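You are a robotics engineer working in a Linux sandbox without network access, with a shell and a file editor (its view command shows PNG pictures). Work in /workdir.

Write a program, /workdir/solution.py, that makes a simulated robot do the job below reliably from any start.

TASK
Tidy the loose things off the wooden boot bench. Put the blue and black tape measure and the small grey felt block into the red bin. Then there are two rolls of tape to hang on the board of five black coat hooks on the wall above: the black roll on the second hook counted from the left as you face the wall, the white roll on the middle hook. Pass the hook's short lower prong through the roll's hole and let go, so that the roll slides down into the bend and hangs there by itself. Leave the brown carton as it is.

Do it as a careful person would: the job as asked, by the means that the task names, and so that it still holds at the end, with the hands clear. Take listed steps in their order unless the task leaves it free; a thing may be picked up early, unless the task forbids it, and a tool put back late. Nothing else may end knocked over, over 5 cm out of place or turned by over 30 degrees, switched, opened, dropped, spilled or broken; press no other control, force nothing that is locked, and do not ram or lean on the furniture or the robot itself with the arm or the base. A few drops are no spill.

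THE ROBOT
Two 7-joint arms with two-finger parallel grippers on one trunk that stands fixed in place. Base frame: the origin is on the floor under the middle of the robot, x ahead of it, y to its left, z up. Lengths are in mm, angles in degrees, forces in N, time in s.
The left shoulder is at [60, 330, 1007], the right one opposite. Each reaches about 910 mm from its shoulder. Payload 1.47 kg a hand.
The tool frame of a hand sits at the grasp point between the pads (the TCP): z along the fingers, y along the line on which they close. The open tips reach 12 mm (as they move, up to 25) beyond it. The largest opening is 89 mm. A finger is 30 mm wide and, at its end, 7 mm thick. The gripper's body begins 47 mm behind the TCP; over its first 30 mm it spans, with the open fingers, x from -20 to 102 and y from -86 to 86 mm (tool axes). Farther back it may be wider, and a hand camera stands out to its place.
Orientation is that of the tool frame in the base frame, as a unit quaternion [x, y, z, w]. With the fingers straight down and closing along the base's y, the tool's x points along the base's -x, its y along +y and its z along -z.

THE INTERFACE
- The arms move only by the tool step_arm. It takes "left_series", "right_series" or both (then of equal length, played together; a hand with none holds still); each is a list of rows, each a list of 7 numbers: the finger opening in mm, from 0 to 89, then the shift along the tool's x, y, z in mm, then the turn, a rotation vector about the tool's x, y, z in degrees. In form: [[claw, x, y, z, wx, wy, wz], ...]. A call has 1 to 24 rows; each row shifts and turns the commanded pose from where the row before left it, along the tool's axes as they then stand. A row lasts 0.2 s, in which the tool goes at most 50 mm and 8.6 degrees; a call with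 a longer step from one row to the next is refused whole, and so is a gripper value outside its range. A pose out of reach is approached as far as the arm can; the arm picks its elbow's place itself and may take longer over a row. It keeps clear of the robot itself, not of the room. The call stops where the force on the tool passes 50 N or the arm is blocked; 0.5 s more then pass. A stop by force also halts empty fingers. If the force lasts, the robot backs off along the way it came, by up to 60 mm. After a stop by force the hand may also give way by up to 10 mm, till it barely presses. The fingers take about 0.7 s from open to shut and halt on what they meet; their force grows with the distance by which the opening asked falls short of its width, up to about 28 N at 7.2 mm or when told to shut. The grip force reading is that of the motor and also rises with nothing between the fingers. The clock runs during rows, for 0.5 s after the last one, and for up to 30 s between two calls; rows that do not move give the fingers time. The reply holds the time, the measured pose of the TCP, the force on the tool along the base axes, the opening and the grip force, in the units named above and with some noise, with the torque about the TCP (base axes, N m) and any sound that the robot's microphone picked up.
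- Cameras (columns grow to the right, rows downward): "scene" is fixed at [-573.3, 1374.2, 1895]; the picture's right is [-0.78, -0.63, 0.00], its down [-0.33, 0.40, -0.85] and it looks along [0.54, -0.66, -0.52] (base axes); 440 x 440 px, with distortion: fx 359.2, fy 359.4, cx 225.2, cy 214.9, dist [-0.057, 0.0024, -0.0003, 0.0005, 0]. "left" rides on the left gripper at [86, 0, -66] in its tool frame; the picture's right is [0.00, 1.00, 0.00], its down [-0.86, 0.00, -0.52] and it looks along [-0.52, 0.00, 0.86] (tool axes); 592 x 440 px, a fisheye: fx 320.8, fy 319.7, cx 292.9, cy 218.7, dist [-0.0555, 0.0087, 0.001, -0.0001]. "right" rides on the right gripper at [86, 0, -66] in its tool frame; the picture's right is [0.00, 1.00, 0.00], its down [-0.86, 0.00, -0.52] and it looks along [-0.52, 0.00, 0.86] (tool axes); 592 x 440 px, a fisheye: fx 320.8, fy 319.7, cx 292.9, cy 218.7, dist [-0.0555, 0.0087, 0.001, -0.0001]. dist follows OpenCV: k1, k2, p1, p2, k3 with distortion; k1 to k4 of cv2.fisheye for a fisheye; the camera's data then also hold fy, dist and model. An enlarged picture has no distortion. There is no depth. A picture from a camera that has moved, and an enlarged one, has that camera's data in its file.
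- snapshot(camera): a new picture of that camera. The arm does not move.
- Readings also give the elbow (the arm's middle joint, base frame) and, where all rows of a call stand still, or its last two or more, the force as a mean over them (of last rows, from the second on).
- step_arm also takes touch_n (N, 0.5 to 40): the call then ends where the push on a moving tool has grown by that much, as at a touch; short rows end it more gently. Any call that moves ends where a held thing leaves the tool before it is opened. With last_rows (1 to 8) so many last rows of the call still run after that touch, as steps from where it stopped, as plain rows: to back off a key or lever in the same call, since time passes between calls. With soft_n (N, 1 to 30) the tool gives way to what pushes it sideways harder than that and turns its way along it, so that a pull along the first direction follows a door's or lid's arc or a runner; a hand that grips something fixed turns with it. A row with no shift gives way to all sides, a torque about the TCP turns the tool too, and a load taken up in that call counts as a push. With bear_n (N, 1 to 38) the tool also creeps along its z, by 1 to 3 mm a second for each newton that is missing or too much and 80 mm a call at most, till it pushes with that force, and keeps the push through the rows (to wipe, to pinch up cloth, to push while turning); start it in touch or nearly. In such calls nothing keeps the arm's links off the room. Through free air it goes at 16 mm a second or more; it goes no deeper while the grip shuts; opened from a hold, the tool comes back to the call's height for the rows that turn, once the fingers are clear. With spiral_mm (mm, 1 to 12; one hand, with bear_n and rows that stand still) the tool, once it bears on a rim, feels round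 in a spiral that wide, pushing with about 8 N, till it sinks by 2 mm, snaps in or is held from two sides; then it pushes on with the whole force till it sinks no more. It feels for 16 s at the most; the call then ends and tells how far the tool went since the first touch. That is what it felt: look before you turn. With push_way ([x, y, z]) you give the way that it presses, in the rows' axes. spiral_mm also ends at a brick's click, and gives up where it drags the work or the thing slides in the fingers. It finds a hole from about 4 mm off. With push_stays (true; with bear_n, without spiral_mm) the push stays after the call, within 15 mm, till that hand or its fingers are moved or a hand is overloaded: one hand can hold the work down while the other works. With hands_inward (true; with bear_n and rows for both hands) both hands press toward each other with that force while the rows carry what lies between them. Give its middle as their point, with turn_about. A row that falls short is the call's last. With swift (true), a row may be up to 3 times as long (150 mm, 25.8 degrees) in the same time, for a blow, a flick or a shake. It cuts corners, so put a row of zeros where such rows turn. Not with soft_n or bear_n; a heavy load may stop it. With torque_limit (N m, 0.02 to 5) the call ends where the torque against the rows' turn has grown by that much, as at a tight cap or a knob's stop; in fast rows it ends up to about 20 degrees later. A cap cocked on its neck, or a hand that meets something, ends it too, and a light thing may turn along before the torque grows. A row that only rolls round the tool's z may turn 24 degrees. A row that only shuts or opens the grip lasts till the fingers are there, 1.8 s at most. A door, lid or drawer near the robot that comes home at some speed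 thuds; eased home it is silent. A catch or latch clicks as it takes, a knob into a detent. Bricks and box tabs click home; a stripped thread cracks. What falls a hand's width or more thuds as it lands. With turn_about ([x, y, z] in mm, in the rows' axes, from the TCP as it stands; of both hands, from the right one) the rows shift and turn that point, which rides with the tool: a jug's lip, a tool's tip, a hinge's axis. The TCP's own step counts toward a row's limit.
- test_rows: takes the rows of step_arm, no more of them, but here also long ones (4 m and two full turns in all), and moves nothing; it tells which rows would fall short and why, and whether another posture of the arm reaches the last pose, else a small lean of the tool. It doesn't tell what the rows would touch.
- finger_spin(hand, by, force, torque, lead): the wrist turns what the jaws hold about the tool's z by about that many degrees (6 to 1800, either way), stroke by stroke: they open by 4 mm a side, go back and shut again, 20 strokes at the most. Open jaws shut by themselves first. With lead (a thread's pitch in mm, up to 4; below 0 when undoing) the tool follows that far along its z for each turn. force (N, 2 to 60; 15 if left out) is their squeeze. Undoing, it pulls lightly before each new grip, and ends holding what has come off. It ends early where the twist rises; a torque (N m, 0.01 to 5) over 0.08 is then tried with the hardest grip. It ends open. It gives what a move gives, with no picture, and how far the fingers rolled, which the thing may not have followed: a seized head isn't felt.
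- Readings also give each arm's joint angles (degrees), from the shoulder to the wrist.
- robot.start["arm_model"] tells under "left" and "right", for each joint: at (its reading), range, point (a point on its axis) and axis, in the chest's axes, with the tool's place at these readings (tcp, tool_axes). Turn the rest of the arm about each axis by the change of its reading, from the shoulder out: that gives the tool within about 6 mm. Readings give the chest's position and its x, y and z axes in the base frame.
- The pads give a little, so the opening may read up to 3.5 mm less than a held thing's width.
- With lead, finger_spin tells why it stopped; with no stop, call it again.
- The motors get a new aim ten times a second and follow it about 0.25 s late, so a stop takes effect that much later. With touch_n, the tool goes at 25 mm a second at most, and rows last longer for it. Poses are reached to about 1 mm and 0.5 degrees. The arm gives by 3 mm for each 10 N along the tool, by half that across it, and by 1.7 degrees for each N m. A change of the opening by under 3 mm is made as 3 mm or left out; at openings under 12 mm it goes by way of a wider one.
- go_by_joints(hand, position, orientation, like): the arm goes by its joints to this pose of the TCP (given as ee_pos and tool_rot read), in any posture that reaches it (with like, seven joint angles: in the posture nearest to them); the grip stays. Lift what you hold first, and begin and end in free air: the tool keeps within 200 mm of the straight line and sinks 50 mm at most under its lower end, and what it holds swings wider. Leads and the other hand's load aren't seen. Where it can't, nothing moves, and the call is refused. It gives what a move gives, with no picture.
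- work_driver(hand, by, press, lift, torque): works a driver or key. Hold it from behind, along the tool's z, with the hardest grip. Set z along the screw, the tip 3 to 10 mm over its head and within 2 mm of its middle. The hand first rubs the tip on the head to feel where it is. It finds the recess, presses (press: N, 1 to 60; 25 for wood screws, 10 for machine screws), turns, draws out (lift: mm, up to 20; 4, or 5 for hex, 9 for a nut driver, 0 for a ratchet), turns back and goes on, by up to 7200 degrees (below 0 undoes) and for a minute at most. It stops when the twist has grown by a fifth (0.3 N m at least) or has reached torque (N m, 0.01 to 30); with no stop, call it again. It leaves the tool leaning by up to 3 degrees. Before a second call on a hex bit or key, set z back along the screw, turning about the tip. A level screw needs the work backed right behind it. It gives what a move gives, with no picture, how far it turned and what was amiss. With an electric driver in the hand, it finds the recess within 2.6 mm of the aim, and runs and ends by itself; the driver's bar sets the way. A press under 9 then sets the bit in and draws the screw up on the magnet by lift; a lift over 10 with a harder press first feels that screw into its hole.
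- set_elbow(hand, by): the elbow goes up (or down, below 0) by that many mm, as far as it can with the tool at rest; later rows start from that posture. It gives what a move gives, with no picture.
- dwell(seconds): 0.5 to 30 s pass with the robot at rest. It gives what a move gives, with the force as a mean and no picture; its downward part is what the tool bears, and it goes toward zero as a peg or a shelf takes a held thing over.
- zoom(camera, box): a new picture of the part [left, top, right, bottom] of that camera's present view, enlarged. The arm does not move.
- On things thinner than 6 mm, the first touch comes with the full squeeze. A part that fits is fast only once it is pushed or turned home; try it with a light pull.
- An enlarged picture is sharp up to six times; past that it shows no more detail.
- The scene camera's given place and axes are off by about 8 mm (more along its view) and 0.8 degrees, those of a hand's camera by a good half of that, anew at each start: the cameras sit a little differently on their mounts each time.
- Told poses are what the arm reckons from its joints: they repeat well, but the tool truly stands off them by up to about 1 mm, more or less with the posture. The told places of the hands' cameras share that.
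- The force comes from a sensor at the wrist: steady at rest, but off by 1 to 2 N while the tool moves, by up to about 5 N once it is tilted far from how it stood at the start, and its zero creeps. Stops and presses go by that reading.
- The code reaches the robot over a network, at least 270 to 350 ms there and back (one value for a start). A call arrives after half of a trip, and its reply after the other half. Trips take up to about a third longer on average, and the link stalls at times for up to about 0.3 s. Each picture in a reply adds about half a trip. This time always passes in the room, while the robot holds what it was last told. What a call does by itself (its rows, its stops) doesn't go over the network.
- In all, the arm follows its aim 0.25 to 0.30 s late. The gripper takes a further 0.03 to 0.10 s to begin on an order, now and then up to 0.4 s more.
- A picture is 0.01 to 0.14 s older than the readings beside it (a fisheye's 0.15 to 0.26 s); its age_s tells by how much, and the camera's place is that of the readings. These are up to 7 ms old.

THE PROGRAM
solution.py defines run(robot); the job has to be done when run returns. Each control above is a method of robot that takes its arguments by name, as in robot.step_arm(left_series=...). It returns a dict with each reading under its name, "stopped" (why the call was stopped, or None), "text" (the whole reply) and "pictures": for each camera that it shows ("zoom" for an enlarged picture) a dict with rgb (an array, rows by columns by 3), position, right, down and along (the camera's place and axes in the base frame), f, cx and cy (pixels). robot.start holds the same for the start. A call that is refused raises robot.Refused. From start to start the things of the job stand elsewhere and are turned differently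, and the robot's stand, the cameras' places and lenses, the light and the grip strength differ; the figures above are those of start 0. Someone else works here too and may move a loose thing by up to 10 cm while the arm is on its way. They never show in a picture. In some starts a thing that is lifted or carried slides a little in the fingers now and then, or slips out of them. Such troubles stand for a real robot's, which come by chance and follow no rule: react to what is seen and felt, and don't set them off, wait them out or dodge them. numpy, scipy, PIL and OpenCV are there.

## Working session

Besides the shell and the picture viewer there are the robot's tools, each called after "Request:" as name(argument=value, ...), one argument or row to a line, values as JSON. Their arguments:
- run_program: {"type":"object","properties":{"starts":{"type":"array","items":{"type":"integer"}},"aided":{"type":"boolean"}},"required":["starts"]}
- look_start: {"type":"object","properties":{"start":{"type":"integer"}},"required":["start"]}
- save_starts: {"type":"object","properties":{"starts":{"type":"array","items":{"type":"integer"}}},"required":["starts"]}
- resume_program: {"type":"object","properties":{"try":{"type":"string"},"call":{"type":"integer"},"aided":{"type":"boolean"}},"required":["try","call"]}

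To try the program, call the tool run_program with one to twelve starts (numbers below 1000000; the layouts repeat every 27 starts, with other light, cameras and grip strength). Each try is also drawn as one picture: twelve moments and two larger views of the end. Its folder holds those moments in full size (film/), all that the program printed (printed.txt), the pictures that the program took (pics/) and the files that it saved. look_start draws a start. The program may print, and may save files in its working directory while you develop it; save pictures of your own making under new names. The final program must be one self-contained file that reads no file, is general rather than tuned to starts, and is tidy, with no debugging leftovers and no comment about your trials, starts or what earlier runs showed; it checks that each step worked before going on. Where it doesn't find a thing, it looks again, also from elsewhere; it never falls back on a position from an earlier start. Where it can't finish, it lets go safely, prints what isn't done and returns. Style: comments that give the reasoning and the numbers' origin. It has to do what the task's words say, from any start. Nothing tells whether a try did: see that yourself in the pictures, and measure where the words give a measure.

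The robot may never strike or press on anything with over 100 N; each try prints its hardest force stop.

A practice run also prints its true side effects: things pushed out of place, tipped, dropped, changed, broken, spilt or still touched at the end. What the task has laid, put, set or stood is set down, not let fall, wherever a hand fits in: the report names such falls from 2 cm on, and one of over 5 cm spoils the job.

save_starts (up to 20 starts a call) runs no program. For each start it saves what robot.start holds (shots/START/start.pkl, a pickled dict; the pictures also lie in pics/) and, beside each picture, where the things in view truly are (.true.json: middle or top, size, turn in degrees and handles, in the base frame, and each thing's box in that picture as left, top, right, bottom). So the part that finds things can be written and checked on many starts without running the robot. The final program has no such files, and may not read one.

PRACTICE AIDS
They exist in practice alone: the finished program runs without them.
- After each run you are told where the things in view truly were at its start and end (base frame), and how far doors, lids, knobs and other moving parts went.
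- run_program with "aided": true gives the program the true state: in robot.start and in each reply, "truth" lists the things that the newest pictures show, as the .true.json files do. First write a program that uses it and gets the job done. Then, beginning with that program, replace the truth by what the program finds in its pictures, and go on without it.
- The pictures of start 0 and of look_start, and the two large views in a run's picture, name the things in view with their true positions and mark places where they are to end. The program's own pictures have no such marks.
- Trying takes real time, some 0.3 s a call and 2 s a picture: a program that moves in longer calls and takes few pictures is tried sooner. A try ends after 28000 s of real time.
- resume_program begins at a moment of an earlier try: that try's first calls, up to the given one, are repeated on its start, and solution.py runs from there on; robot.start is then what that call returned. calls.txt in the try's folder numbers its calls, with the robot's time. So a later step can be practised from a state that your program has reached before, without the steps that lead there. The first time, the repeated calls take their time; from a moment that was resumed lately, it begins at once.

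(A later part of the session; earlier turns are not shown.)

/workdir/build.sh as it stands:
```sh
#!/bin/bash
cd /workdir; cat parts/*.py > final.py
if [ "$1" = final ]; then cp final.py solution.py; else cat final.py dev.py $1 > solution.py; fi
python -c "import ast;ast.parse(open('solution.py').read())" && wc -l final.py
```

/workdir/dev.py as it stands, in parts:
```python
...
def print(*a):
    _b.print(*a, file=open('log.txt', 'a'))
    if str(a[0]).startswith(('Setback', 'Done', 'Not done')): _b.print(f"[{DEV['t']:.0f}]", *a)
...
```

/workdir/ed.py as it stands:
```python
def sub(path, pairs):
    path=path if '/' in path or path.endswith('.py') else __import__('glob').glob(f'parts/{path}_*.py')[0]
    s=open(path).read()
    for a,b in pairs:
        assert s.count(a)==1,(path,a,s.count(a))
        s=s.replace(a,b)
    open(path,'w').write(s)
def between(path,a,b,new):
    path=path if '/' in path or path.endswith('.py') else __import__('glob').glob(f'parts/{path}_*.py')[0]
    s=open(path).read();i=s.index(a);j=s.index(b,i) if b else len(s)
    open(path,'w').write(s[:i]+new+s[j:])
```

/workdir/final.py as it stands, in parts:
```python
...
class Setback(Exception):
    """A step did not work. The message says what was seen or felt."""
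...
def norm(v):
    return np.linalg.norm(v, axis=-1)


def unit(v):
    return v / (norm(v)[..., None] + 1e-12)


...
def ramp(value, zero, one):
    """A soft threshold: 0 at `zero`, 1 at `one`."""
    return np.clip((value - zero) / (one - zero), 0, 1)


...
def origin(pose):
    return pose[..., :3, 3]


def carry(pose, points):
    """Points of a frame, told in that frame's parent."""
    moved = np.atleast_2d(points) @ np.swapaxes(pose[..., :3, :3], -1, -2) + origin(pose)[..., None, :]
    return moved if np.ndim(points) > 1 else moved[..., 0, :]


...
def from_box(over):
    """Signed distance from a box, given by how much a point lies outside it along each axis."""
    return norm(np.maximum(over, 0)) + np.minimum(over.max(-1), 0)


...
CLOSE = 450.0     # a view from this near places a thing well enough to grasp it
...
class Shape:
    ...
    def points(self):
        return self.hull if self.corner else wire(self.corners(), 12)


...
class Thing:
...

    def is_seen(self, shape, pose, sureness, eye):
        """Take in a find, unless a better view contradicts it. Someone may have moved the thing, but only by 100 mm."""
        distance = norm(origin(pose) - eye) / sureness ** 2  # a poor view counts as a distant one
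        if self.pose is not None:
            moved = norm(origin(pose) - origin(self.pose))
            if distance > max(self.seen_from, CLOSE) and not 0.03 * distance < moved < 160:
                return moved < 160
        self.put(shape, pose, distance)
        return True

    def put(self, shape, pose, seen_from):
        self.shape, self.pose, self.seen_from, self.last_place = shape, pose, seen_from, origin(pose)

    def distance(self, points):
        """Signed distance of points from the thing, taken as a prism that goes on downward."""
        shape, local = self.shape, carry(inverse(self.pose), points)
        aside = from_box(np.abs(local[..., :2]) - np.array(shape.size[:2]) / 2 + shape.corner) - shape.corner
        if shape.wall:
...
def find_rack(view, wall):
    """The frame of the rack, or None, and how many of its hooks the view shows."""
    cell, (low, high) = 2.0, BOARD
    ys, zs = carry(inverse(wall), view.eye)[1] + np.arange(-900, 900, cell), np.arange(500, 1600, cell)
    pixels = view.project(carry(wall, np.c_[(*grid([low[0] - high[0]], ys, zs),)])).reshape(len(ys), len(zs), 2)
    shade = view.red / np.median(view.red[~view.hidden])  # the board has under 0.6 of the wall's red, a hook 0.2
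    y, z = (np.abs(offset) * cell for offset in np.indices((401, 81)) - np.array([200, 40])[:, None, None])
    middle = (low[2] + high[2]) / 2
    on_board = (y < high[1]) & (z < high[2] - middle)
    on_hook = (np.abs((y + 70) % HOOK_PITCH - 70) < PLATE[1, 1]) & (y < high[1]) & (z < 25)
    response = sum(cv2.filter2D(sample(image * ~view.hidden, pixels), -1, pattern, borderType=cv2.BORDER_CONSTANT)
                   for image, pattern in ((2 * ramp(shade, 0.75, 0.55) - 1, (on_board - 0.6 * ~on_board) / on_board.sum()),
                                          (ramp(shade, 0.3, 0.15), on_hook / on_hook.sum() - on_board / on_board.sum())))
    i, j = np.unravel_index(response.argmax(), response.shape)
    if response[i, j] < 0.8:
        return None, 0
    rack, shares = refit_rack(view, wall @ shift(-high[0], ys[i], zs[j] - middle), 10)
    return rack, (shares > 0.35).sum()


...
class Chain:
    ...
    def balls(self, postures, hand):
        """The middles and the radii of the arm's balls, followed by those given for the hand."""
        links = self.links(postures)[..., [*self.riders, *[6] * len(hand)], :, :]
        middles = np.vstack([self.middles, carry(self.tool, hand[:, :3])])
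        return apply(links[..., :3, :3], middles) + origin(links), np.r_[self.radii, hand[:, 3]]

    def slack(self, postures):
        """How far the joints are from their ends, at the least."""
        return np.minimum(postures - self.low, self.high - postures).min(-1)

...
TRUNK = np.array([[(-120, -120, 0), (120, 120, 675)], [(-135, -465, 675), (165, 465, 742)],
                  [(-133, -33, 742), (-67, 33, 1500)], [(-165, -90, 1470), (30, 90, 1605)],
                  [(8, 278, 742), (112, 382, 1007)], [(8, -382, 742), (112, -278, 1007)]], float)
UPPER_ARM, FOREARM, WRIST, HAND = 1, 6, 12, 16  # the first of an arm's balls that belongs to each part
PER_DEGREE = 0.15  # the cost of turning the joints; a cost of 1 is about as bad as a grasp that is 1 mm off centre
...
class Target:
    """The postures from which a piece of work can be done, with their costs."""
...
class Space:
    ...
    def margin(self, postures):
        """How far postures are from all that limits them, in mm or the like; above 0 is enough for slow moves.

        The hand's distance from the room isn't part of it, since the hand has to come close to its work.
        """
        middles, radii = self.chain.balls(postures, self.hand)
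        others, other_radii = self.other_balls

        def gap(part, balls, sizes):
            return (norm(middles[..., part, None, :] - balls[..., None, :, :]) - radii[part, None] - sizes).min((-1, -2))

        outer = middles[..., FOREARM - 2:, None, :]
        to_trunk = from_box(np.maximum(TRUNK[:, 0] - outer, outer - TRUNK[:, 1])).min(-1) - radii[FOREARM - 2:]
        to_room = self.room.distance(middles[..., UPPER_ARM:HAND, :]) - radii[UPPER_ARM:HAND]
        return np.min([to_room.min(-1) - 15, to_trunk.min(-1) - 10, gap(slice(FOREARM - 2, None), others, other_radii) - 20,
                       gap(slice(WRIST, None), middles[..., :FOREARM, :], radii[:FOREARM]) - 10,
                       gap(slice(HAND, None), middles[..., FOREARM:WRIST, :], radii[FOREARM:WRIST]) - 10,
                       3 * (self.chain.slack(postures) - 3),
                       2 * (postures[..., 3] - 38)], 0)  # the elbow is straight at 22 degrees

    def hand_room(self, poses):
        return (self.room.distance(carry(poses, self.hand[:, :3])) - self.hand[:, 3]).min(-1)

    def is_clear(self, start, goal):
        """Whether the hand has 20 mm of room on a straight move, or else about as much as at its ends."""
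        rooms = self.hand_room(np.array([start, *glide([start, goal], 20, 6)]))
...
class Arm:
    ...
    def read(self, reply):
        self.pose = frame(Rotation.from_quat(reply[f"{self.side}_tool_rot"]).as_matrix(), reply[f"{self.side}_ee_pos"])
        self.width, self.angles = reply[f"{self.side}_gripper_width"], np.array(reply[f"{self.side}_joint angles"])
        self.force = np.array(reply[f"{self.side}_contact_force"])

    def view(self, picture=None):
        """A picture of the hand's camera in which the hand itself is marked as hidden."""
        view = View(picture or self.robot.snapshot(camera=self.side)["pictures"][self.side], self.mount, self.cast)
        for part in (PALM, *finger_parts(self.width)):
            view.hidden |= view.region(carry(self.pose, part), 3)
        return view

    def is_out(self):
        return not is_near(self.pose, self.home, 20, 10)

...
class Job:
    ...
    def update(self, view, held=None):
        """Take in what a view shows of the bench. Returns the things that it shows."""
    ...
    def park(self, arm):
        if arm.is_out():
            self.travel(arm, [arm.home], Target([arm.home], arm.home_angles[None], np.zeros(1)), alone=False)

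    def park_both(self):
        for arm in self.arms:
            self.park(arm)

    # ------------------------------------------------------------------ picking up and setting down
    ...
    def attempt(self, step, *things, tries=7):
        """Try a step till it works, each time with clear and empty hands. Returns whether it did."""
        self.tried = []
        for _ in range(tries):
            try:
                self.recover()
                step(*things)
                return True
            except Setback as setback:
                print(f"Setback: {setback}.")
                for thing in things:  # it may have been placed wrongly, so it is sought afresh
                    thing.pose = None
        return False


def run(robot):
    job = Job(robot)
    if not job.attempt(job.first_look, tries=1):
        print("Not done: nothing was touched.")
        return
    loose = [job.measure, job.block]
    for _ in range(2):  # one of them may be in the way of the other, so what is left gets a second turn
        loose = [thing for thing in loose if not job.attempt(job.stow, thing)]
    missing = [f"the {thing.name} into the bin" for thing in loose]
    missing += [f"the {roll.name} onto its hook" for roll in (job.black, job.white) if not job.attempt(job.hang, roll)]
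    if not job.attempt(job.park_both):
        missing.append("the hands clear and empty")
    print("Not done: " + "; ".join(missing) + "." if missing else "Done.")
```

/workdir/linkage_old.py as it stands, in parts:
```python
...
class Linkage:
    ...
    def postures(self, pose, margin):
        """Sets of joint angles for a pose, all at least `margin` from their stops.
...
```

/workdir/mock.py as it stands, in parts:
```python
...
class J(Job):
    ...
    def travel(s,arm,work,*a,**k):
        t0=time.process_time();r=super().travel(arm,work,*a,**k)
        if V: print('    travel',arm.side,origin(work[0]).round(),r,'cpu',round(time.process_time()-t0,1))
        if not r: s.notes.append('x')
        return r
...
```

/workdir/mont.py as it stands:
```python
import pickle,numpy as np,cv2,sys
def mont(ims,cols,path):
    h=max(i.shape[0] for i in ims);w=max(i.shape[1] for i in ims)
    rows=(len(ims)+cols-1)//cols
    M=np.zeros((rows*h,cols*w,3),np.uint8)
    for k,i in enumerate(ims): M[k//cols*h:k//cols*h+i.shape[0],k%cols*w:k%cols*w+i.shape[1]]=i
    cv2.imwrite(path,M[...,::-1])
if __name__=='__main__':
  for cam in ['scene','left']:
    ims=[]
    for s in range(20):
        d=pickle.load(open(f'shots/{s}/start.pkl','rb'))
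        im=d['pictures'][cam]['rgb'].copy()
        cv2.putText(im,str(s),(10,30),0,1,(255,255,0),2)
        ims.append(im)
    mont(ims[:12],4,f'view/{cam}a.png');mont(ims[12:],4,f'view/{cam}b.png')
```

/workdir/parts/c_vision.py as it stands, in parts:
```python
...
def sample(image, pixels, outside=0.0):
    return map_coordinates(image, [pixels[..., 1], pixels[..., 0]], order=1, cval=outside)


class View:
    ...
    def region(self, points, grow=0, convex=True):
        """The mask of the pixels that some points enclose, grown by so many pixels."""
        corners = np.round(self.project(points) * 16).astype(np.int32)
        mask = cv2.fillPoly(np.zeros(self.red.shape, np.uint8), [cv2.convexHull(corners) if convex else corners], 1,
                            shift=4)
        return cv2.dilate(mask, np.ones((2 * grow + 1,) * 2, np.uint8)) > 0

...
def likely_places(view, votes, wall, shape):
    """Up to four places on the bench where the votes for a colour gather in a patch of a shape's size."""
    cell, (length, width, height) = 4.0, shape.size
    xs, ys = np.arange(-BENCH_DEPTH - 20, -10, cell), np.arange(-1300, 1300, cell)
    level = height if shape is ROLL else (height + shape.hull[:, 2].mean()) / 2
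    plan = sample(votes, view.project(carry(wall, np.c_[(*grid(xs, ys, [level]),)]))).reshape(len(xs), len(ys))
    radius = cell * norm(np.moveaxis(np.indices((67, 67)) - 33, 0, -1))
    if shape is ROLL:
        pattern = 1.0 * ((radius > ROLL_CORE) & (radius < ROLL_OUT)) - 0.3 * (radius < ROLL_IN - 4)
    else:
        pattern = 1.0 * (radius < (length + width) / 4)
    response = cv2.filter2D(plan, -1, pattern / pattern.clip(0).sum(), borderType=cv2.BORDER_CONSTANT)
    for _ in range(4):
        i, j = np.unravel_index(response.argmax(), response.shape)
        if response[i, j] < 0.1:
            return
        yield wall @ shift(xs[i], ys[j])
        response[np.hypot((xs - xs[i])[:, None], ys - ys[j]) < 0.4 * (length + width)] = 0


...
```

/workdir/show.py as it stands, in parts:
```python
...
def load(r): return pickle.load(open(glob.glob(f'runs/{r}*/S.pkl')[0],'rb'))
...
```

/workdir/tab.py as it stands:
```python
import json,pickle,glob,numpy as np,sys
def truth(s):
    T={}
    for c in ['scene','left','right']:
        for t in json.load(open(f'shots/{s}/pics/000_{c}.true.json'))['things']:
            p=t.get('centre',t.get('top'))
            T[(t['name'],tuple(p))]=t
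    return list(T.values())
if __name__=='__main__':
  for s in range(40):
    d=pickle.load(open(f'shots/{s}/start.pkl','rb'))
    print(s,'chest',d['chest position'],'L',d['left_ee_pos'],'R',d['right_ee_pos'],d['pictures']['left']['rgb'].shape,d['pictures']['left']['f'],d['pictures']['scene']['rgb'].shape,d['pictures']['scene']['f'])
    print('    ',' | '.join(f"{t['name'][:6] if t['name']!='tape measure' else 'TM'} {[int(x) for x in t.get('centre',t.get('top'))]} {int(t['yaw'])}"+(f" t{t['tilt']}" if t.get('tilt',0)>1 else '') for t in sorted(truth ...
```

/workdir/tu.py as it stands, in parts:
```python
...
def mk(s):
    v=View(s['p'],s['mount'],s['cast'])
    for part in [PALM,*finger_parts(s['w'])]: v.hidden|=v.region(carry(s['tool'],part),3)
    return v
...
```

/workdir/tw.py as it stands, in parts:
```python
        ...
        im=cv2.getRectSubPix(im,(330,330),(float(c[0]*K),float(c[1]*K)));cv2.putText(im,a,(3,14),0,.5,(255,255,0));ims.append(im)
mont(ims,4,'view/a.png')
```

View /workdir/runs/027_start56/film.png

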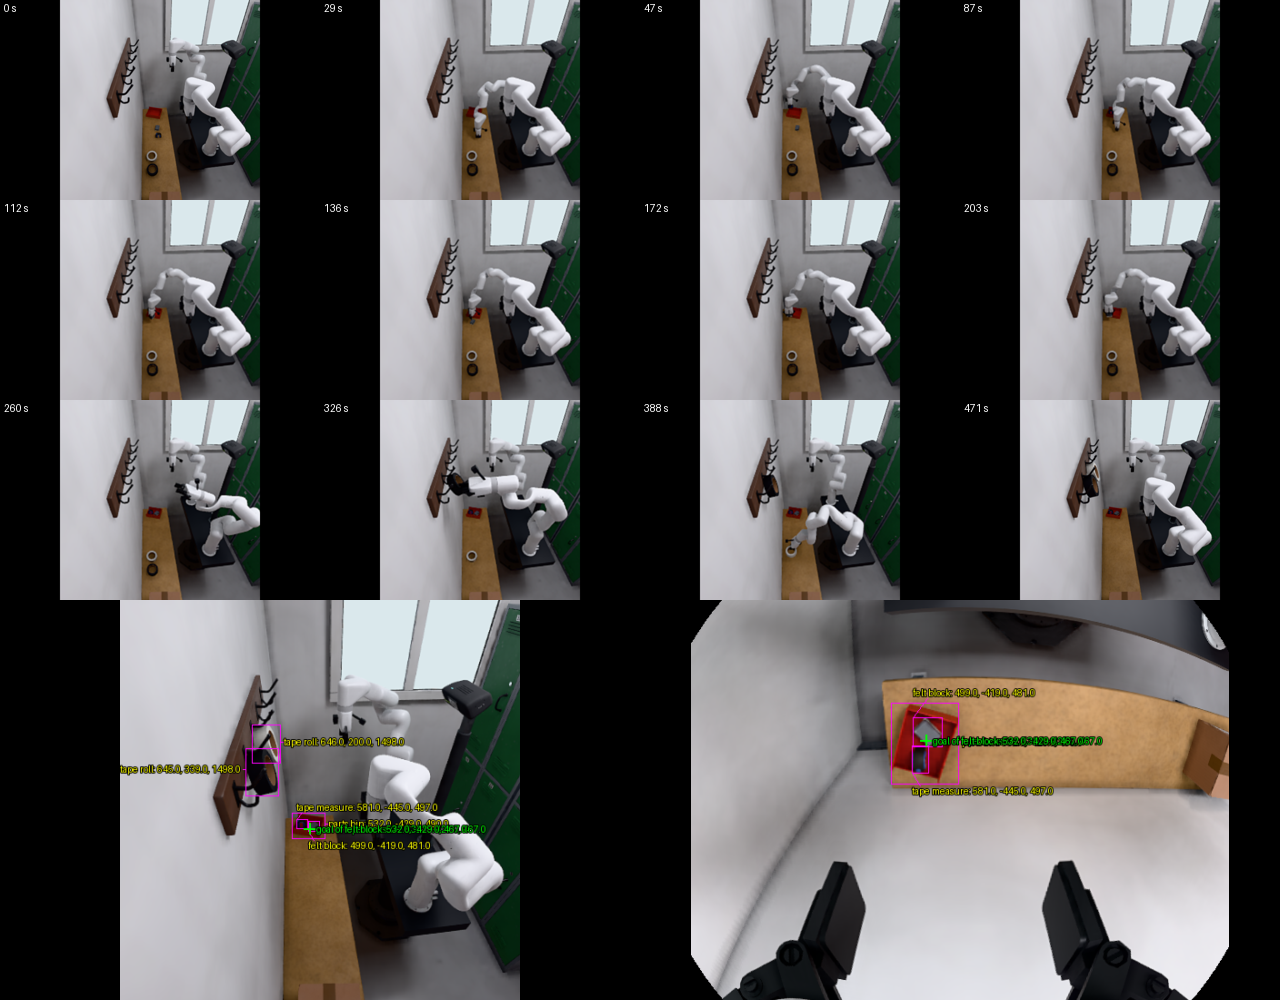

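```bash
cd /workdir && cat > t.py <<'E'
import sys
src=open('tu.py').read();exec(src[:src.index('E={}')])
from mont import mont
ims=[]
S=pickle.load(open('runs/027_start56/S.pkl','rb'))
for k in range(5,15):
    s=S[k];j=Job(R);j.room.wall=s['wall']
    for t in j.room.things: t.pose=s['known'][t.name];t.shape=t.shapes[0]
    v=mk(s);k0=origin(j.measure.pose);held=[t for t in j.room.things if s['load'] and t.name==s['load'][0]]
    if held: v.hidden|=v.region(carry(s['tool']@s['load'][1],held[0].shape.points()),12)
    seen=j.update(v,held and held[0]);print(k,k0,j.measure in seen,origin(j.measure.pose),j.measure.seen_from,unit(v.eye-k0)[2])
    if k in(6,8,11): ims.append((np.clip(v.lens['rgb']/255.,0,1)**0.6*255).astype(np.uint8))
mont(ims,3,'view/a.png')
E
python t.py
```

```text
5 [ 578.7 -443.   464. ] True [ 580.9 -443.1  464. ] 379.1349389565111 0.9247086288483913
6 [ 580.9 -443.1  464. ] False [ 580.9 -443.1  464. ] inf 0.49826926715671777
7 [ 612.2 -508.1  460. ] True [ 609.  -492.3  460. ] 1697.7647082271576 0.4344763629377243
8 [ 612.7 -509.   460. ] False [ 612.7 -509.   460. ] inf 0.7083018268293242
9 [ 612.7 -509.   460. ] False [ 612.7 -509.   460. ] inf 0.7127474286503482
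10 [ 612.7 -509.   460. ] False [ 612.7 -509.   460. ] inf 0.537823061357655
11 [ 612.7 -509.   460. ] False [ 612.7 -509.   460. ] inf 0.5322517048839308
12 [ 612.7 -509.   460. ] True [ 582.  -450.4  460. ] 1640.9360989339118 0.53304165771575
13 [ 612.7 -509.   460. ] False [ 612.7 -509.   460. ] inf 0.7023172152420931
14 [ 612.7 -509.   460. ] True [ 582.7 -447.3  464. ] 1262.6541010061026 0.7119915294824333
```

View /workdir/view/a.png

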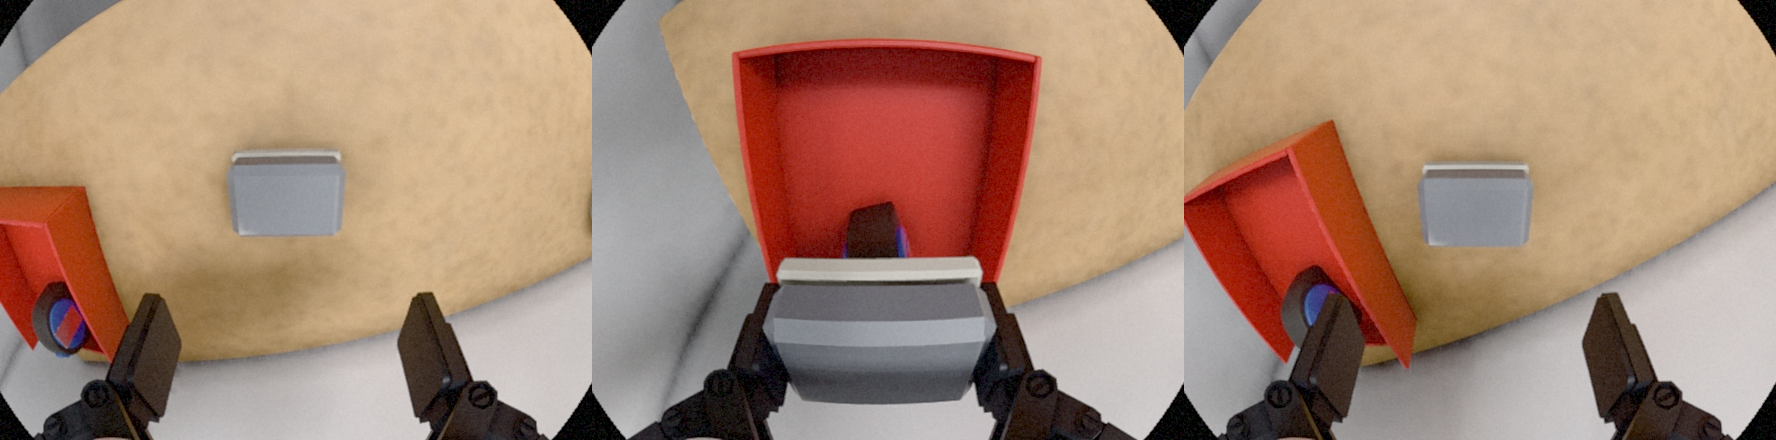

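```bash
cd /workdir && python - <<'E'
from ed import *
between('b','    def is_seen(','    def put(','''    def is_seen(self, shape, pose, sureness, eye):
        """Take in a find, and tell whether it holds.

        A view that is poorer than the last can only confirm the place, to within 3 % of its distance. But if it
        is half as good, it is also believed when it shows that someone has moved the thing (by 100 mm at most).
        """
        distance = norm(origin(pose) - eye) / sureness ** 2  # a poor view counts as a distant one
        if self.pose is not None and distance > (good := max(self.seen_from, CLOSE)):
            moved = norm(origin(pose) - origin(self.pose))
            if moved < 0.03 * distance:
                return True
            if moved > 160 or distance > 2 * good:
                return False
        self.put(shape, pose, distance)
        return True

''')
E
./build.sh; awk 'length>120{print FILENAME": "FNR": "$0}' parts/*.py; python -m pyflakes final.py 2>&1 | head; python - <<'E'
import re
s=open('/workdir/final.py').read()
names=re.findall(r'^\s*def (\w+)|^class (\w+)|^([A-Z_, ]+) = ',s,re.M)
for n in names:
    for w in re.split(r',\s*',''.join(n)):
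        if len(re.findall(r'\b'+w.strip()+r'\b',s))<2: print('unused',w)
E
```

```text
1641 final.py
parts/d_rack.py: 60:                    for image, pattern in ((2 * ramp(shade, 0.75, 0.55) - 1, (on_board - 0.6 * ~on_board) / on_board.sum()),
parts/d_rack.py: 61:                                           (ramp(shade, 0.3, 0.15), on_hook / on_hook.sum() - on_board / on_board.sum())))
parts/f_space.py: 54:             return (norm(middles[..., part, None, :] - balls[..., None, :, :]) - radii[part, None] - sizes).min((-1, -2))
parts/f_space.py: 59:         return np.min([to_room.min(-1) - 15, to_trunk.min(-1) - 10, gap(slice(FOREARM - 2, None), others, other_radii) - 20,
python3.13: No module named pyflakes
```

```bash
cd /workdir && python - <<'E'
from ed import *
between('d','    response = sum(cv2.filter2D','    i, j = np.unravel','''    clues = ((2 * ramp(shade, 0.75, 0.55) - 1, (on_board - 0.6 * ~on_board) / on_board.sum()),
             (ramp(shade, 0.3, 0.15), on_hook / on_hook.sum() - on_board / on_board.sum()))
    response = sum(cv2.filter2D(sample(image * ~view.hidden, pixels), -1, pattern, borderType=cv2.BORDER_CONSTANT)
                   for image, pattern in clues)
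''')
between('f','        others, other_radii = self.other_balls\n','    def hand_room','''
        def gap(part, balls, sizes):
            distances = norm(middles[..., part, None, :] - balls[..., None, :, :])
            return (distances - radii[part, None] - sizes).min((-1, -2))

        outer = middles[..., ELBOW:, None, :]
        to_trunk = from_box(np.maximum(TRUNK[:, 0] - outer, outer - TRUNK[:, 1])).min(-1) - radii[ELBOW:]
        to_room = self.room.distance(middles[..., UPPER_ARM:HAND, :]) - radii[UPPER_ARM:HAND]
        return np.min([to_room.min(-1) - 15,
                       to_trunk.min(-1) - 10,
                       gap(slice(ELBOW, None), *self.other_balls) - 20,
                       gap(slice(WRIST, None), middles[..., :FOREARM, :], radii[:FOREARM]) - 10,
                       gap(slice(HAND, None), middles[..., FOREARM:WRIST, :], radii[FOREARM:WRIST]) - 10,
                       3 * (self.chain.slack(postures) - 3),
                       2 * (postures[..., 3] - 38)], 0)  # the elbow is straight at 22 degrees

''')
sub('f',[("UPPER_ARM, FOREARM, WRIST, HAND = 1, 6, 12, 16  #","UPPER_ARM, ELBOW, FOREARM, WRIST, HAND = 1, 4, 6, 12, 16  #")])
sub('i',[('''        if arm.is_out():
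            self.travel(arm, [arm.home], Target([arm.home], arm.home_angles[None], np.zeros(1)), alone=False)

    def park_both(self):
        for arm in self.arms:
            self.park(arm)
''','''        """Take an arm back to where it stood at first, if possible in the same posture. Returns whether it is there."""
        home = Target([arm.home], arm.home_angles[None], np.zeros(1))
        return not arm.is_out() or self.travel(arm, home.work, home, alone=False)

    def park_both(self):
        if not all([self.park(arm) for arm in self.arms]):
            raise Setback("no way back was found for an arm")
'''),("            except Setback as setback:\n                print","            except (Setback, self.robot.Refused) as setback:\n                print"),
('missing.append("the hands clear and empty")','missing.append("the hands empty and back at rest")')])
E
./build.sh; awk 'length>120{print FILENAME": "FNR": "$0}' parts/*.py; OMP_NUM_THREADS=1 python mock.py "[4]"
```

```text
1645 final.py
4 ok [] t 272 swings [6, 2] low 36 cpu 20 out 0 [(38,623),(54,606),(118,0),(114,0)] ta:r0 ta:r0 fe:r0 fe:r0 bl:l0 bl:l0 wh:l0 wh:l0
[161.4 140.3   1.7   0.5] [249.9 232.    3.    1.3]
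```

Request:
run_program(
  starts=[81,84,96,97,100,101,102,103,104,105,106,107],
)

```text
start 81: the program ran to its end; ended at 351 s after 200 calls; force stops 0; side effects: none; picture: runs/028_start81/film.png
truly, at the start (base frame, mm): tape measure middle [471.0, 275.0, 493.0], turned 41.0 degrees; parts bin middle [607.0, 82.0, 490.0], turned 5.0 degrees; felt block middle [390.0, 451.0, 477.0], turned -19.0 degrees; tape roll middle [134.0, 700.0, 480.0], turned -45.0 degrees; second coat hooks hook top [180.0, 732.0, 1568.0], turned -45.0 degrees; tape roll middle [233.0, 601.0, 480.0], turned -45.0 degrees; third coat hooks hook top [279.0, 633.0, 1568.0], turned -45.0 degrees
truly, at the end (base frame, mm): tape measure middle [611.0, 35.0, 497.0], turned 65.0 degrees; parts bin middle [607.0, 82.0, 490.0], turned 5.0 degrees; felt block middle [588.0, 120.0, 481.0], turned -41.0 degrees; tape roll middle [180.0, 732.0, 1498.0], turned -45.0 degrees; second coat hooks hook top [180.0, 732.0, 1568.0], turned -45.0 degrees; tape roll middle [279.0, 633.0, 1498.0], turned 43.0 degrees; third coat hooks hook top [279.0, 633.0, 1568.0], turned -45.0 degrees
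[350] Done.

start 84: the program ran to its end; ended at 387 s after 215 calls; force stops 0; side effects: none; picture: runs/028_start84/film.png
truly, at the start (base frame, mm): tape measure middle [453.0, -124.0, 493.0], turned 53.0 degrees; parts bin middle [453.0, -433.0, 490.0], turned -118.0 degrees; felt block middle [643.0, -70.0, 477.0], turned -65.0 degrees; tape roll middle [590.0, 350.0, 480.0], turned -90.0 degrees; second coat hooks hook top [645.0, 340.0, 1568.0], turned -90.0 degrees; tape roll middle [590.0, 210.0, 480.0], turned -90.0 degrees; third coat hooks hook top [645.0, 200.0, 1568.0], turned -90.0 degrees
truly, at the end (base frame, mm): tape measure middle [494.0, -456.0, 497.0], turned 61.0 degrees; parts bin middle [453.0, -433.0, 490.0], turned -118.0 degrees; felt block middle [440.0, -409.0, 481.0], turned -73.0 degrees; tape roll middle [645.0, 340.0, 1498.0], turned -90.0 degrees; second coat hooks hook top [645.0, 340.0, 1568.0], turned -90.0 degrees; tape roll middle [644.0, 200.0, 1498.0], turned -91.0 degrees; third coat hooks hook top [645.0, 200.0, 1568.0], turned -90.0 degrees
[30] Setback: the tape measure slipped out of the fingers.
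[386] Done.

start 96: the program ran to its end; ended at 360 s after 201 calls; force stops 0; side effects: none; picture: runs/028_start96/film.png
truly, at the start (base frame, mm): tape measure middle [276.0, 444.0, 493.0], turned 140.0 degrees; parts bin middle [659.0, 160.0, 490.0], turned 158.0 degrees; felt block middle [443.0, 297.0, 477.0], turned 99.0 degrees; tape roll middle [170.0, 735.0, 480.0], turned -45.0 degrees; second coat hooks hook top [216.0, 767.0, 1568.0], turned -45.0 degrees; tape roll middle [269.0, 636.0, 480.0], turned -45.0 degrees; third coat hooks hook top [315.0, 668.0, 1568.0], turned -45.0 degrees
truly, at the end (base frame, mm): tape measure middle [643.0, 117.0, 497.0], turned 143.0 degrees; parts bin middle [659.0, 160.0, 490.0], turned 158.0 degrees; felt block middle [669.0, 184.0, 481.0], turned 68.0 degrees; tape roll middle [216.0, 766.0, 1498.0], turned -44.0 degrees; second coat hooks hook top [216.0, 767.0, 1568.0], turned -45.0 degrees; tape roll middle [315.0, 668.0, 1498.0], turned -63.0 degrees; third coat hooks hook top [315.0, 668.0, 1568.0], turned -45.0 degrees
[360] Done.

start 97: the program ran to its end; ended at 419 s after 221 calls; force stops 0; side effects: none; picture: runs/028_start97/film.png
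truly, at the start (base frame, mm): tape measure middle [613.0, -96.0, 493.0], turned 179.0 degrees; parts bin middle [539.0, -315.0, 490.0], turned 175.0 degrees; felt block middle [508.0, 219.0, 477.0], turned -178.0 degrees; tape roll middle [540.0, 500.0, 480.0], turned -90.0 degrees; second coat hooks hook top [595.0, 490.0, 1568.0], turned -90.0 degrees; tape roll middle [540.0, 360.0, 480.0], turned -90.0 degrees; third coat hooks hook top [595.0, 350.0, 1568.0], turned -90.0 degrees
truly, at the end (base frame, mm): tape measure middle [533.0, -363.0, 497.0], turned 175.0 degrees; parts bin middle [539.0, -315.0, 490.0], turned 175.0 degrees; felt block middle [531.0, -278.0, 481.0], turned 175.0 degrees; tape roll middle [595.0, 490.0, 1498.0], turned -90.0 degrees; second coat hooks hook top [595.0, 490.0, 1568.0], turned -90.0 degrees; tape roll middle [594.0, 350.0, 1498.0], turned -90.0 degrees; third coat hooks hook top [595.0, 350.0, 1568.0], turned -90.0 degrees
[82] Setback: the fingers shut to 0 mm on the felt block.
[419] Done.

start 100: the program ran to its end; ended at 329 s after 189 calls; force stops 0; side effects: none; picture: runs/028_start100/film.png
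truly, at the start (base frame, mm): tape measure middle [392.0, 24.0, 493.0], turned 52.0 degrees; parts bin middle [521.0, -463.0, 490.0], turned -131.0 degrees; felt block middle [547.0, -13.0, 477.0], turned 95.0 degrees; tape roll middle [590.0, 350.0, 480.0], turned -90.0 degrees; second coat hooks hook top [645.0, 340.0, 1568.0], turned -90.0 degrees; tape roll middle [590.0, 210.0, 480.0], turned -90.0 degrees; third coat hooks hook top [645.0, 200.0, 1568.0], turned -90.0 degrees
truly, at the end (base frame, mm): tape measure middle [555.0, -499.0, 497.0], turned 49.0 degrees; parts bin middle [521.0, -463.0, 490.0], turned -131.0 degrees; felt block middle [493.0, -442.0, 481.0], turned 109.0 degrees; tape roll middle [645.0, 340.0, 1498.0], turned -90.0 degrees; second coat hooks hook top [645.0, 340.0, 1568.0], turned -90.0 degrees; tape roll middle [645.0, 200.0, 1498.0], turned -90.0 degrees; third coat hooks hook top [645.0, 200.0, 1568.0], turned -90.0 degrees
[329] Done.

start 101: the program ran to its end; ended at 338 s after 199 calls; force stops 0; side effects: none; picture: runs/028_start101/film.png
truly, at the start (base frame, mm): tape measure middle [558.0, -144.0, 493.0], turned 149.0 degrees; parts bin middle [454.0, -382.0, 490.0], turned 43.0 degrees; felt block middle [385.0, -101.0, 477.0], turned 109.0 degrees; tape roll middle [590.0, 300.0, 480.0], turned -90.0 degrees; second coat hooks hook top [645.0, 290.0, 1568.0], turned -90.0 degrees; tape roll middle [590.0, 160.0, 480.0], turned -90.0 degrees; third coat hooks hook top [645.0, 150.0, 1568.0], turned -90.0 degrees
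truly, at the end (base frame, mm): tape measure middle [487.0, -421.0, 497.0], turned 149.0 degrees; parts bin middle [454.0, -382.0, 490.0], turned 43.0 degrees; felt block middle [429.0, -361.0, 481.0], turned 119.0 degrees; tape roll middle [646.0, 290.0, 1498.0], turned -90.0 degrees; second coat hooks hook top [645.0, 290.0, 1568.0], turned -90.0 degrees; tape roll middle [643.0, 150.0, 1498.0], turned -91.0 degrees; third coat hooks hook top [645.0, 150.0, 1568.0], turned -90.0 degrees
[337] Done.

start 102: the program ran to its end; ended at 357 s after 211 calls; force stops 0; side effects: none; picture: runs/028_start102/film.png
truly, at the start (base frame, mm): tape measure middle [372.0, -139.0, 493.0], turned 157.0 degrees; parts bin middle [419.0, -349.0, 490.0], turned 113.0 degrees; felt block middle [592.0, -132.0, 477.0], turned -120.0 degrees; tape roll middle [540.0, 300.0, 480.0], turned -90.0 degrees; second coat hooks hook top [595.0, 290.0, 1568.0], turned -90.0 degrees; tape roll middle [540.0, 160.0, 480.0], turned -90.0 degrees; third coat hooks hook top [595.0, 150.0, 1568.0], turned -90.0 degrees
truly, at the end (base frame, mm): tape measure middle [375.0, -369.0, 497.0], turned 173.0 degrees; parts bin middle [419.0, -349.0, 490.0], turned 113.0 degrees; felt block middle [458.0, -333.0, 481.0], turned -127.0 degrees; tape roll middle [594.0, 290.0, 1498.0], turned -90.0 degrees; second coat hooks hook top [595.0, 290.0, 1568.0], turned -90.0 degrees; tape roll middle [595.0, 150.0, 1498.0], turned -90.0 degrees; third coat hooks hook top [595.0, 150.0, 1568.0], turned -90.0 degrees
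[79] Setback: the fingers shut to 0 mm on the felt block.
[356] Done.

start 103: the program ran to its end; ended at 348 s after 205 calls; force stops 0; side effects: none; picture: runs/028_start103/film.png
truly, at the start (base frame, mm): tape measure middle [292.0, -348.0, 493.0], turned 67.0 degrees; parts bin middle [78.0, -671.0, 490.0], turned -49.0 degrees; felt block middle [382.0, -611.0, 477.0], turned 136.0 degrees; tape roll middle [665.0, -240.0, 480.0], turned -135.0 degrees; second coat hooks hook top [697.0, -286.0, 1568.0], turned -135.0 degrees; tape roll middle [566.0, -339.0, 480.0], turned -135.0 degrees; third coat hooks hook top [598.0, -385.0, 1568.0], turned -135.0 degrees
truly, at the end (base frame, mm): tape measure middle [41.0, -702.0, 497.0], turned 71.0 degrees; parts bin middle [78.0, -671.0, 490.0], turned -49.0 degrees; felt block middle [114.0, -663.0, 481.0], turned 71.0 degrees; tape roll middle [696.0, -288.0, 1498.0], turned -122.0 degrees; second coat hooks hook top [697.0, -286.0, 1568.0], turned -135.0 degrees; tape roll middle [597.0, -385.0, 1498.0], turned -135.0 degrees; third coat hooks hook top [598.0, -385.0, 1568.0], turned -135.0 degrees
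[348] Done.

start 104: the program ran to its end; ended at 398 s after 226 calls; force stops 0; side effects: none; picture: runs/028_start104/film.png
truly, at the start (base frame, mm): tape measure middle [458.0, 56.0, 493.0], turned -69.0 degrees; parts bin middle [468.0, -299.0, 490.0], turned 72.0 degrees; felt block middle [396.0, 172.0, 477.0], turned -166.0 degrees; tape roll middle [590.0, 450.0, 480.0], turned -90.0 degrees; second coat hooks hook top [645.0, 440.0, 1568.0], turned -90.0 degrees; tape roll middle [590.0, 310.0, 480.0], turned -90.0 degrees; third coat hooks hook top [645.0, 300.0, 1568.0], turned -90.0 degrees
truly, at the end (base frame, mm): tape measure middle [513.0, -313.0, 497.0], turned -63.0 degrees; parts bin middle [468.0, -299.0, 490.0], turned 72.0 degrees; felt block middle [433.0, -287.0, 481.0], turned -169.0 degrees; tape roll middle [644.0, 440.0, 1498.0], turned -90.0 degrees; second coat hooks hook top [645.0, 440.0, 1568.0], turned -90.0 degrees; tape roll middle [645.0, 300.0, 1498.0], turned -90.0 degrees; third coat hooks hook top [645.0, 300.0, 1568.0], turned -90.0 degrees
[27] Setback: the tape measure slipped out of the fingers.
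[58] Setback: the tape measure slipped out of the fingers.
[398] Done.

start 105: the program ran to its end; ended at 402 s after 219 calls; force stops 0; side effects: none; picture: runs/028_start105/film.png
truly, at the start (base frame, mm): tape measure middle [548.0, -94.0, 493.0], turned 17.0 degrees; parts bin middle [451.0, -369.0, 490.0], turned -3.0 degrees; felt block middle [534.0, 271.0, 477.0], turned -113.0 degrees; tape roll middle [640.0, 400.0, 480.0], turned -90.0 degrees; second coat hooks hook top [695.0, 390.0, 1568.0], turned -90.0 degrees; tape roll middle [640.0, 260.0, 480.0], turned -90.0 degrees; third coat hooks hook top [695.0, 250.0, 1568.0], turned -90.0 degrees
truly, at the end (base frame, mm): tape measure middle [449.0, -415.0, 497.0], turned -3.0 degrees; parts bin middle [451.0, -369.0, 490.0], turned -3.0 degrees; felt block middle [453.0, -336.0, 481.0], turned -123.0 degrees; tape roll middle [696.0, 390.0, 1498.0], turned -90.0 degrees; second coat hooks hook top [695.0, 390.0, 1568.0], turned -90.0 degrees; tape roll middle [695.0, 251.0, 1498.0], turned -90.0 degrees; third coat hooks hook top [695.0, 250.0, 1568.0], turned -90.0 degrees
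[402] Done.

start 106: the program ran to its end; ended at 354 s after 201 calls; force stops 0; side effects: none; picture: runs/028_start106/film.png
truly, at the start (base frame, mm): tape measure middle [613.0, -24.0, 493.0], turned -164.0 degrees; parts bin middle [542.0, -333.0, 490.0], turned -64.0 degrees; felt block middle [444.0, 189.0, 477.0], turned 136.0 degrees; tape roll middle [590.0, 350.0, 480.0], turned -90.0 degrees; second coat hooks hook top [645.0, 340.0, 1568.0], turned -90.0 degrees; tape roll middle [590.0, 210.0, 480.0], turned -90.0 degrees; third coat hooks hook top [645.0, 200.0, 1568.0], turned -90.0 degrees
truly, at the end (base frame, mm): tape measure middle [501.0, -354.0, 497.0], turned -168.0 degrees; parts bin middle [542.0, -333.0, 490.0], turned -64.0 degrees; felt block middle [576.0, -316.0, 481.0], turned -168.0 degrees; tape roll middle [644.0, 340.0, 1498.0], turned -90.0 degrees; second coat hooks hook top [645.0, 340.0, 1568.0], turned -90.0 degrees; tape roll middle [643.0, 200.0, 1498.0], turned -90.0 degrees; third coat hooks hook top [645.0, 200.0, 1568.0], turned -90.0 degrees
[354] Done.

start 107: the program ran to its end; ended at 377 s after 215 calls; force stops 0; side effects: none; picture: runs/028_start107/film.png
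truly, at the start (base frame, mm): tape measure middle [710.0, -395.0, 493.0], turned -141.0 degrees; parts bin middle [569.0, -622.0, 490.0], turned 45.0 degrees; felt block middle [526.0, -102.0, 477.0], turned -7.0 degrees; tape roll middle [640.0, 100.0, 480.0], turned -90.0 degrees; second coat hooks hook top [695.0, 90.0, 1568.0], turned -90.0 degrees; tape roll middle [640.0, -40.0, 480.0], turned -90.0 degrees; third coat hooks hook top [695.0, -50.0, 1568.0], turned -90.0 degrees
truly, at the end (base frame, mm): tape measure middle [603.0, -658.0, 497.0], turned -164.0 degrees; parts bin middle [569.0, -622.0, 490.0], turned 45.0 degrees; felt block middle [541.0, -596.0, 481.0], turned -14.0 degrees; tape roll middle [694.0, 89.0, 1498.0], turned -90.0 degrees; second coat hooks hook top [695.0, 90.0, 1568.0], turned -90.0 degrees; tape roll middle [695.0, -49.0, 1498.0], turned -90.0 degrees; third coat hooks hook top [695.0, -50.0, 1568.0], turned -90.0 degrees
[377] Done.
```

```bash
cd /workdir; ls runs | tail -14; ls runs/028_start103; tail -3 solution.py; grep -h "hangs" runs/028_*/log.txt | cut -c1-120; grep "track off\|DRIVE\|SOUND\|refused\|travel .* False" runs/02[78]_*/log.txt | cut -c6-170
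```

```text
027_start68
027_start72
028_start100
028_start101
028_start102
028_start103
028_start104
028_start105
028_start106
028_start107
028_start81
028_start84
028_start96
028_start97
Q.pkl
S.pkl
calls.txt
film
film.png
log.txt
pics
printed.txt
solution.py
    finally:
        _log('end; tests', DEV['tests'], 'cpu', round(_tm.process_time() - DEV['cpu']))
        _pk.dump(DEV['S'], open('S.pkl', 'wb')); _pk.dump(DEV['Q'], open('Q.pkl', 'wb'))
[212s c119] hangs black roll True sup 1.0 [-0.1 -0.4  5.  -0.1  1.2 -0. ]
[318s c185] hangs white roll True sup 0.96 [-1.2  0.5  0.1 -0.   1.5 -0. ]
[213s c122] hangs black roll True sup 1.0 [ 0.9  0.1  4.   0.2  0.  -0. ]
[312s c188] hangs white roll True sup 0.96 [-0.2 -0.1  4.6 -1.3  2.7 -0. ]
[253s c143] hangs black roll True sup 1.0 [-0.4  0.2  4.8  0.   1.4 -0. ]
[346s c207] hangs white roll True sup 0.98 [-0.4  0.3  0.7 -0.2  1.2 -0. ]
[232s c134] hangs black roll True sup 0.99 [ 0.2 -1.1  3.6 -0.1  0.4 -0. ]
[328s c199] hangs white roll True sup 0.98 [-1.6  0.4  1.9 -0.   2.2 -0. ]
[282s c153] hangs black roll True sup 1.0 [-0.8 -0.1  4.6 -0.1  1.7  0. ]
[388s c222] hangs white roll True sup 0.97 [-1.  -0.4  1.1 -0.3  1.4  0. ]
[293s c153] hangs black roll True sup 1.0 [ 0.9  0.8  3.4  0.3 -0.   0. ]
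[394s c216] hangs white roll True sup 0.98 [-0.5  1.7  1.7  0.3  1.4 -0. ]
[242s c131] hangs black roll True sup 1.0 [ 0.2 -0.1  4.8 -0.4  0.8  0. ]
[343s c197] hangs white roll True sup 0.98 [-2.  -0.5  0.8 -0.5  2.5 -0. ]
[247s c136] hangs black roll True sup 1.0 [-0.6 -1.2  4.5 -0.   1.3  0. ]
[361s c208] hangs white roll True sup 0.98 [-0.   1.2  0.7 -0.1  1.1 -0. ]
[242s c133] hangs black roll True sup 1.0 [-0.5  0.9  4.   0.1  1.   0. ]
[339s c196] hangs white roll True sup 0.99 [-0.5  0.2  3.   0.1  1.4 -0. ]
[266s c142] hangs black roll True sup 1.0 [-0.7 -0.2  4.1  0.1  1.2 -0. ]
[376s c211] hangs white roll True sup 0.98 [-1.2  0.   2.7 -0.5  2.4  0. ]
[221s c121] hangs black roll True sup 1.0 [ 0.4 -0.7  4.8  0.6  1.2  0. ]
[347s c196] hangs white roll True sup 0.99 [ 0.6 -1.8  3.2 -5.5  0.9 -0. ]
[308s c154] hangs black roll True sup 1.0 [0.8 0.1 4.5 0.  0.6 0. ]
[408s c217] hangs white roll True sup 0.99 [-0.8  0.6  2.7 -0.1  1.9 -0. ]
027_start55/log.txt:[279s c131] DRIVE cut short left calls 3 [-94. -53. 132. 113.  57.  -5.  -9.] goal [-105.  -75.  140.   99.  104.   11.  -35.]
027_start56/log.txt:[393s c204] track off left [ 28.  58.  -3. 119.  26. -26.   1.] [ -5.  -6.  24. 131.  35.  11.  14.] [  7.  -5.  12. 130.  30.  11.  18.]
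027_start58/log.txt:   SOUND heard: thud
027_start58/log.txt:   SOUND heard: thud
027_start62/log.txt:[146s c65] track off left [-14.  56.   5. 125.  -4. -30.  -8.] [ 17. -12.   4. 129.  -4.  10. -15.] [ 34. -13. -14. 129. -16.  10.  -6.]
027_start66/log.txt:[116s c53] track off left [ 15. -26.  17. 115.  72.   4. -88.] [ -0. -75.  12. 138.  91. -31. -99.] [-28. -83.  10. 146.  74.  -4. -70.]
027_start66/log.txt:[116s c53] DRIVE cut short left calls 4 [-28. -83.  10. 146.  74.  -4. -70.] goal [  15.  -91.   21.  142.  102.  -65. -120.]
027_start72/log.txt:[68s c34] track off right [ 68.  57. -30. 112.  61.  29. -28.] [ 89.  39. -29. 132.  93. -10. -26.] [ 74.  36. -14. 133.  83. -19. -22.]
028_start101/log.txt:[322s c192] DRIVE cut short left calls 4 [120.  -5. -96.  84.   7. 114. -55.] goal [  99.  -57.  -32.   95.  -36.  131. -125.]
028_start101/log.txt:[326s c193] track off left [120.  -5. -96.  84.   7. 114. -55.] [ 104.  -32.  -56.   97.  -24.  128. -104.] [ 137.   24. -130.  100.    1.  117.
028_start101/log.txt:[326s c193] DRIVE cut short left calls 1 [ 137.   24. -130.  100.    1.  117. -151.] goal [  99.  -57.  -32.   95.  -36.  131. -125.]
028_start101/log.txt:[330s c195] DRIVE cut short left calls 2 [ 91.  19. -76. 107.  -4. 124. -91.] goal [  86.  -51.  -33.   97.  -30.  124. -135.]
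028_start104/log.txt:   SOUND heard: thud
028_start104/log.txt:[313s c165] DRIVE cut short left calls 1 [  9.  11.  13. 140. -11. -10.  39.] goal [  1. -38.   6. 112. -17.  19.  20.]
028_start104/log.txt:[317s c166] track off left [  9.  11.  13. 140. -11. -10.  39.] [ 13. -18.  14. 140.  -4.   1.  29.] [ -2. -20.  33. 139.  31.   3.   1.]
028_start107/log.txt:[260s c141] DRIVE cut short left calls 4 [ 88.  24. -74.  89.  28.  78. -59.] goal [  85.  -51.  -33.   97.  -30.  124. -135.]
028_start107/log.txt:[367s c209] track off right [ 118.   43. -121.   85.   24.   27.   14.] [117.  12. -95.  92.   2.  55. -42.] [104.  10. -80.  91.  -2.  58. -40.
028_start84/log.txt:   SOUND heard: thud
028_start96/log.txt:[257s c133] DRIVE cut short left calls 0 [-21.  54.  -2. 141.  60. -34.  26.] goal [-47. -64.  -2. 121.   5.  35.  -6.]
```

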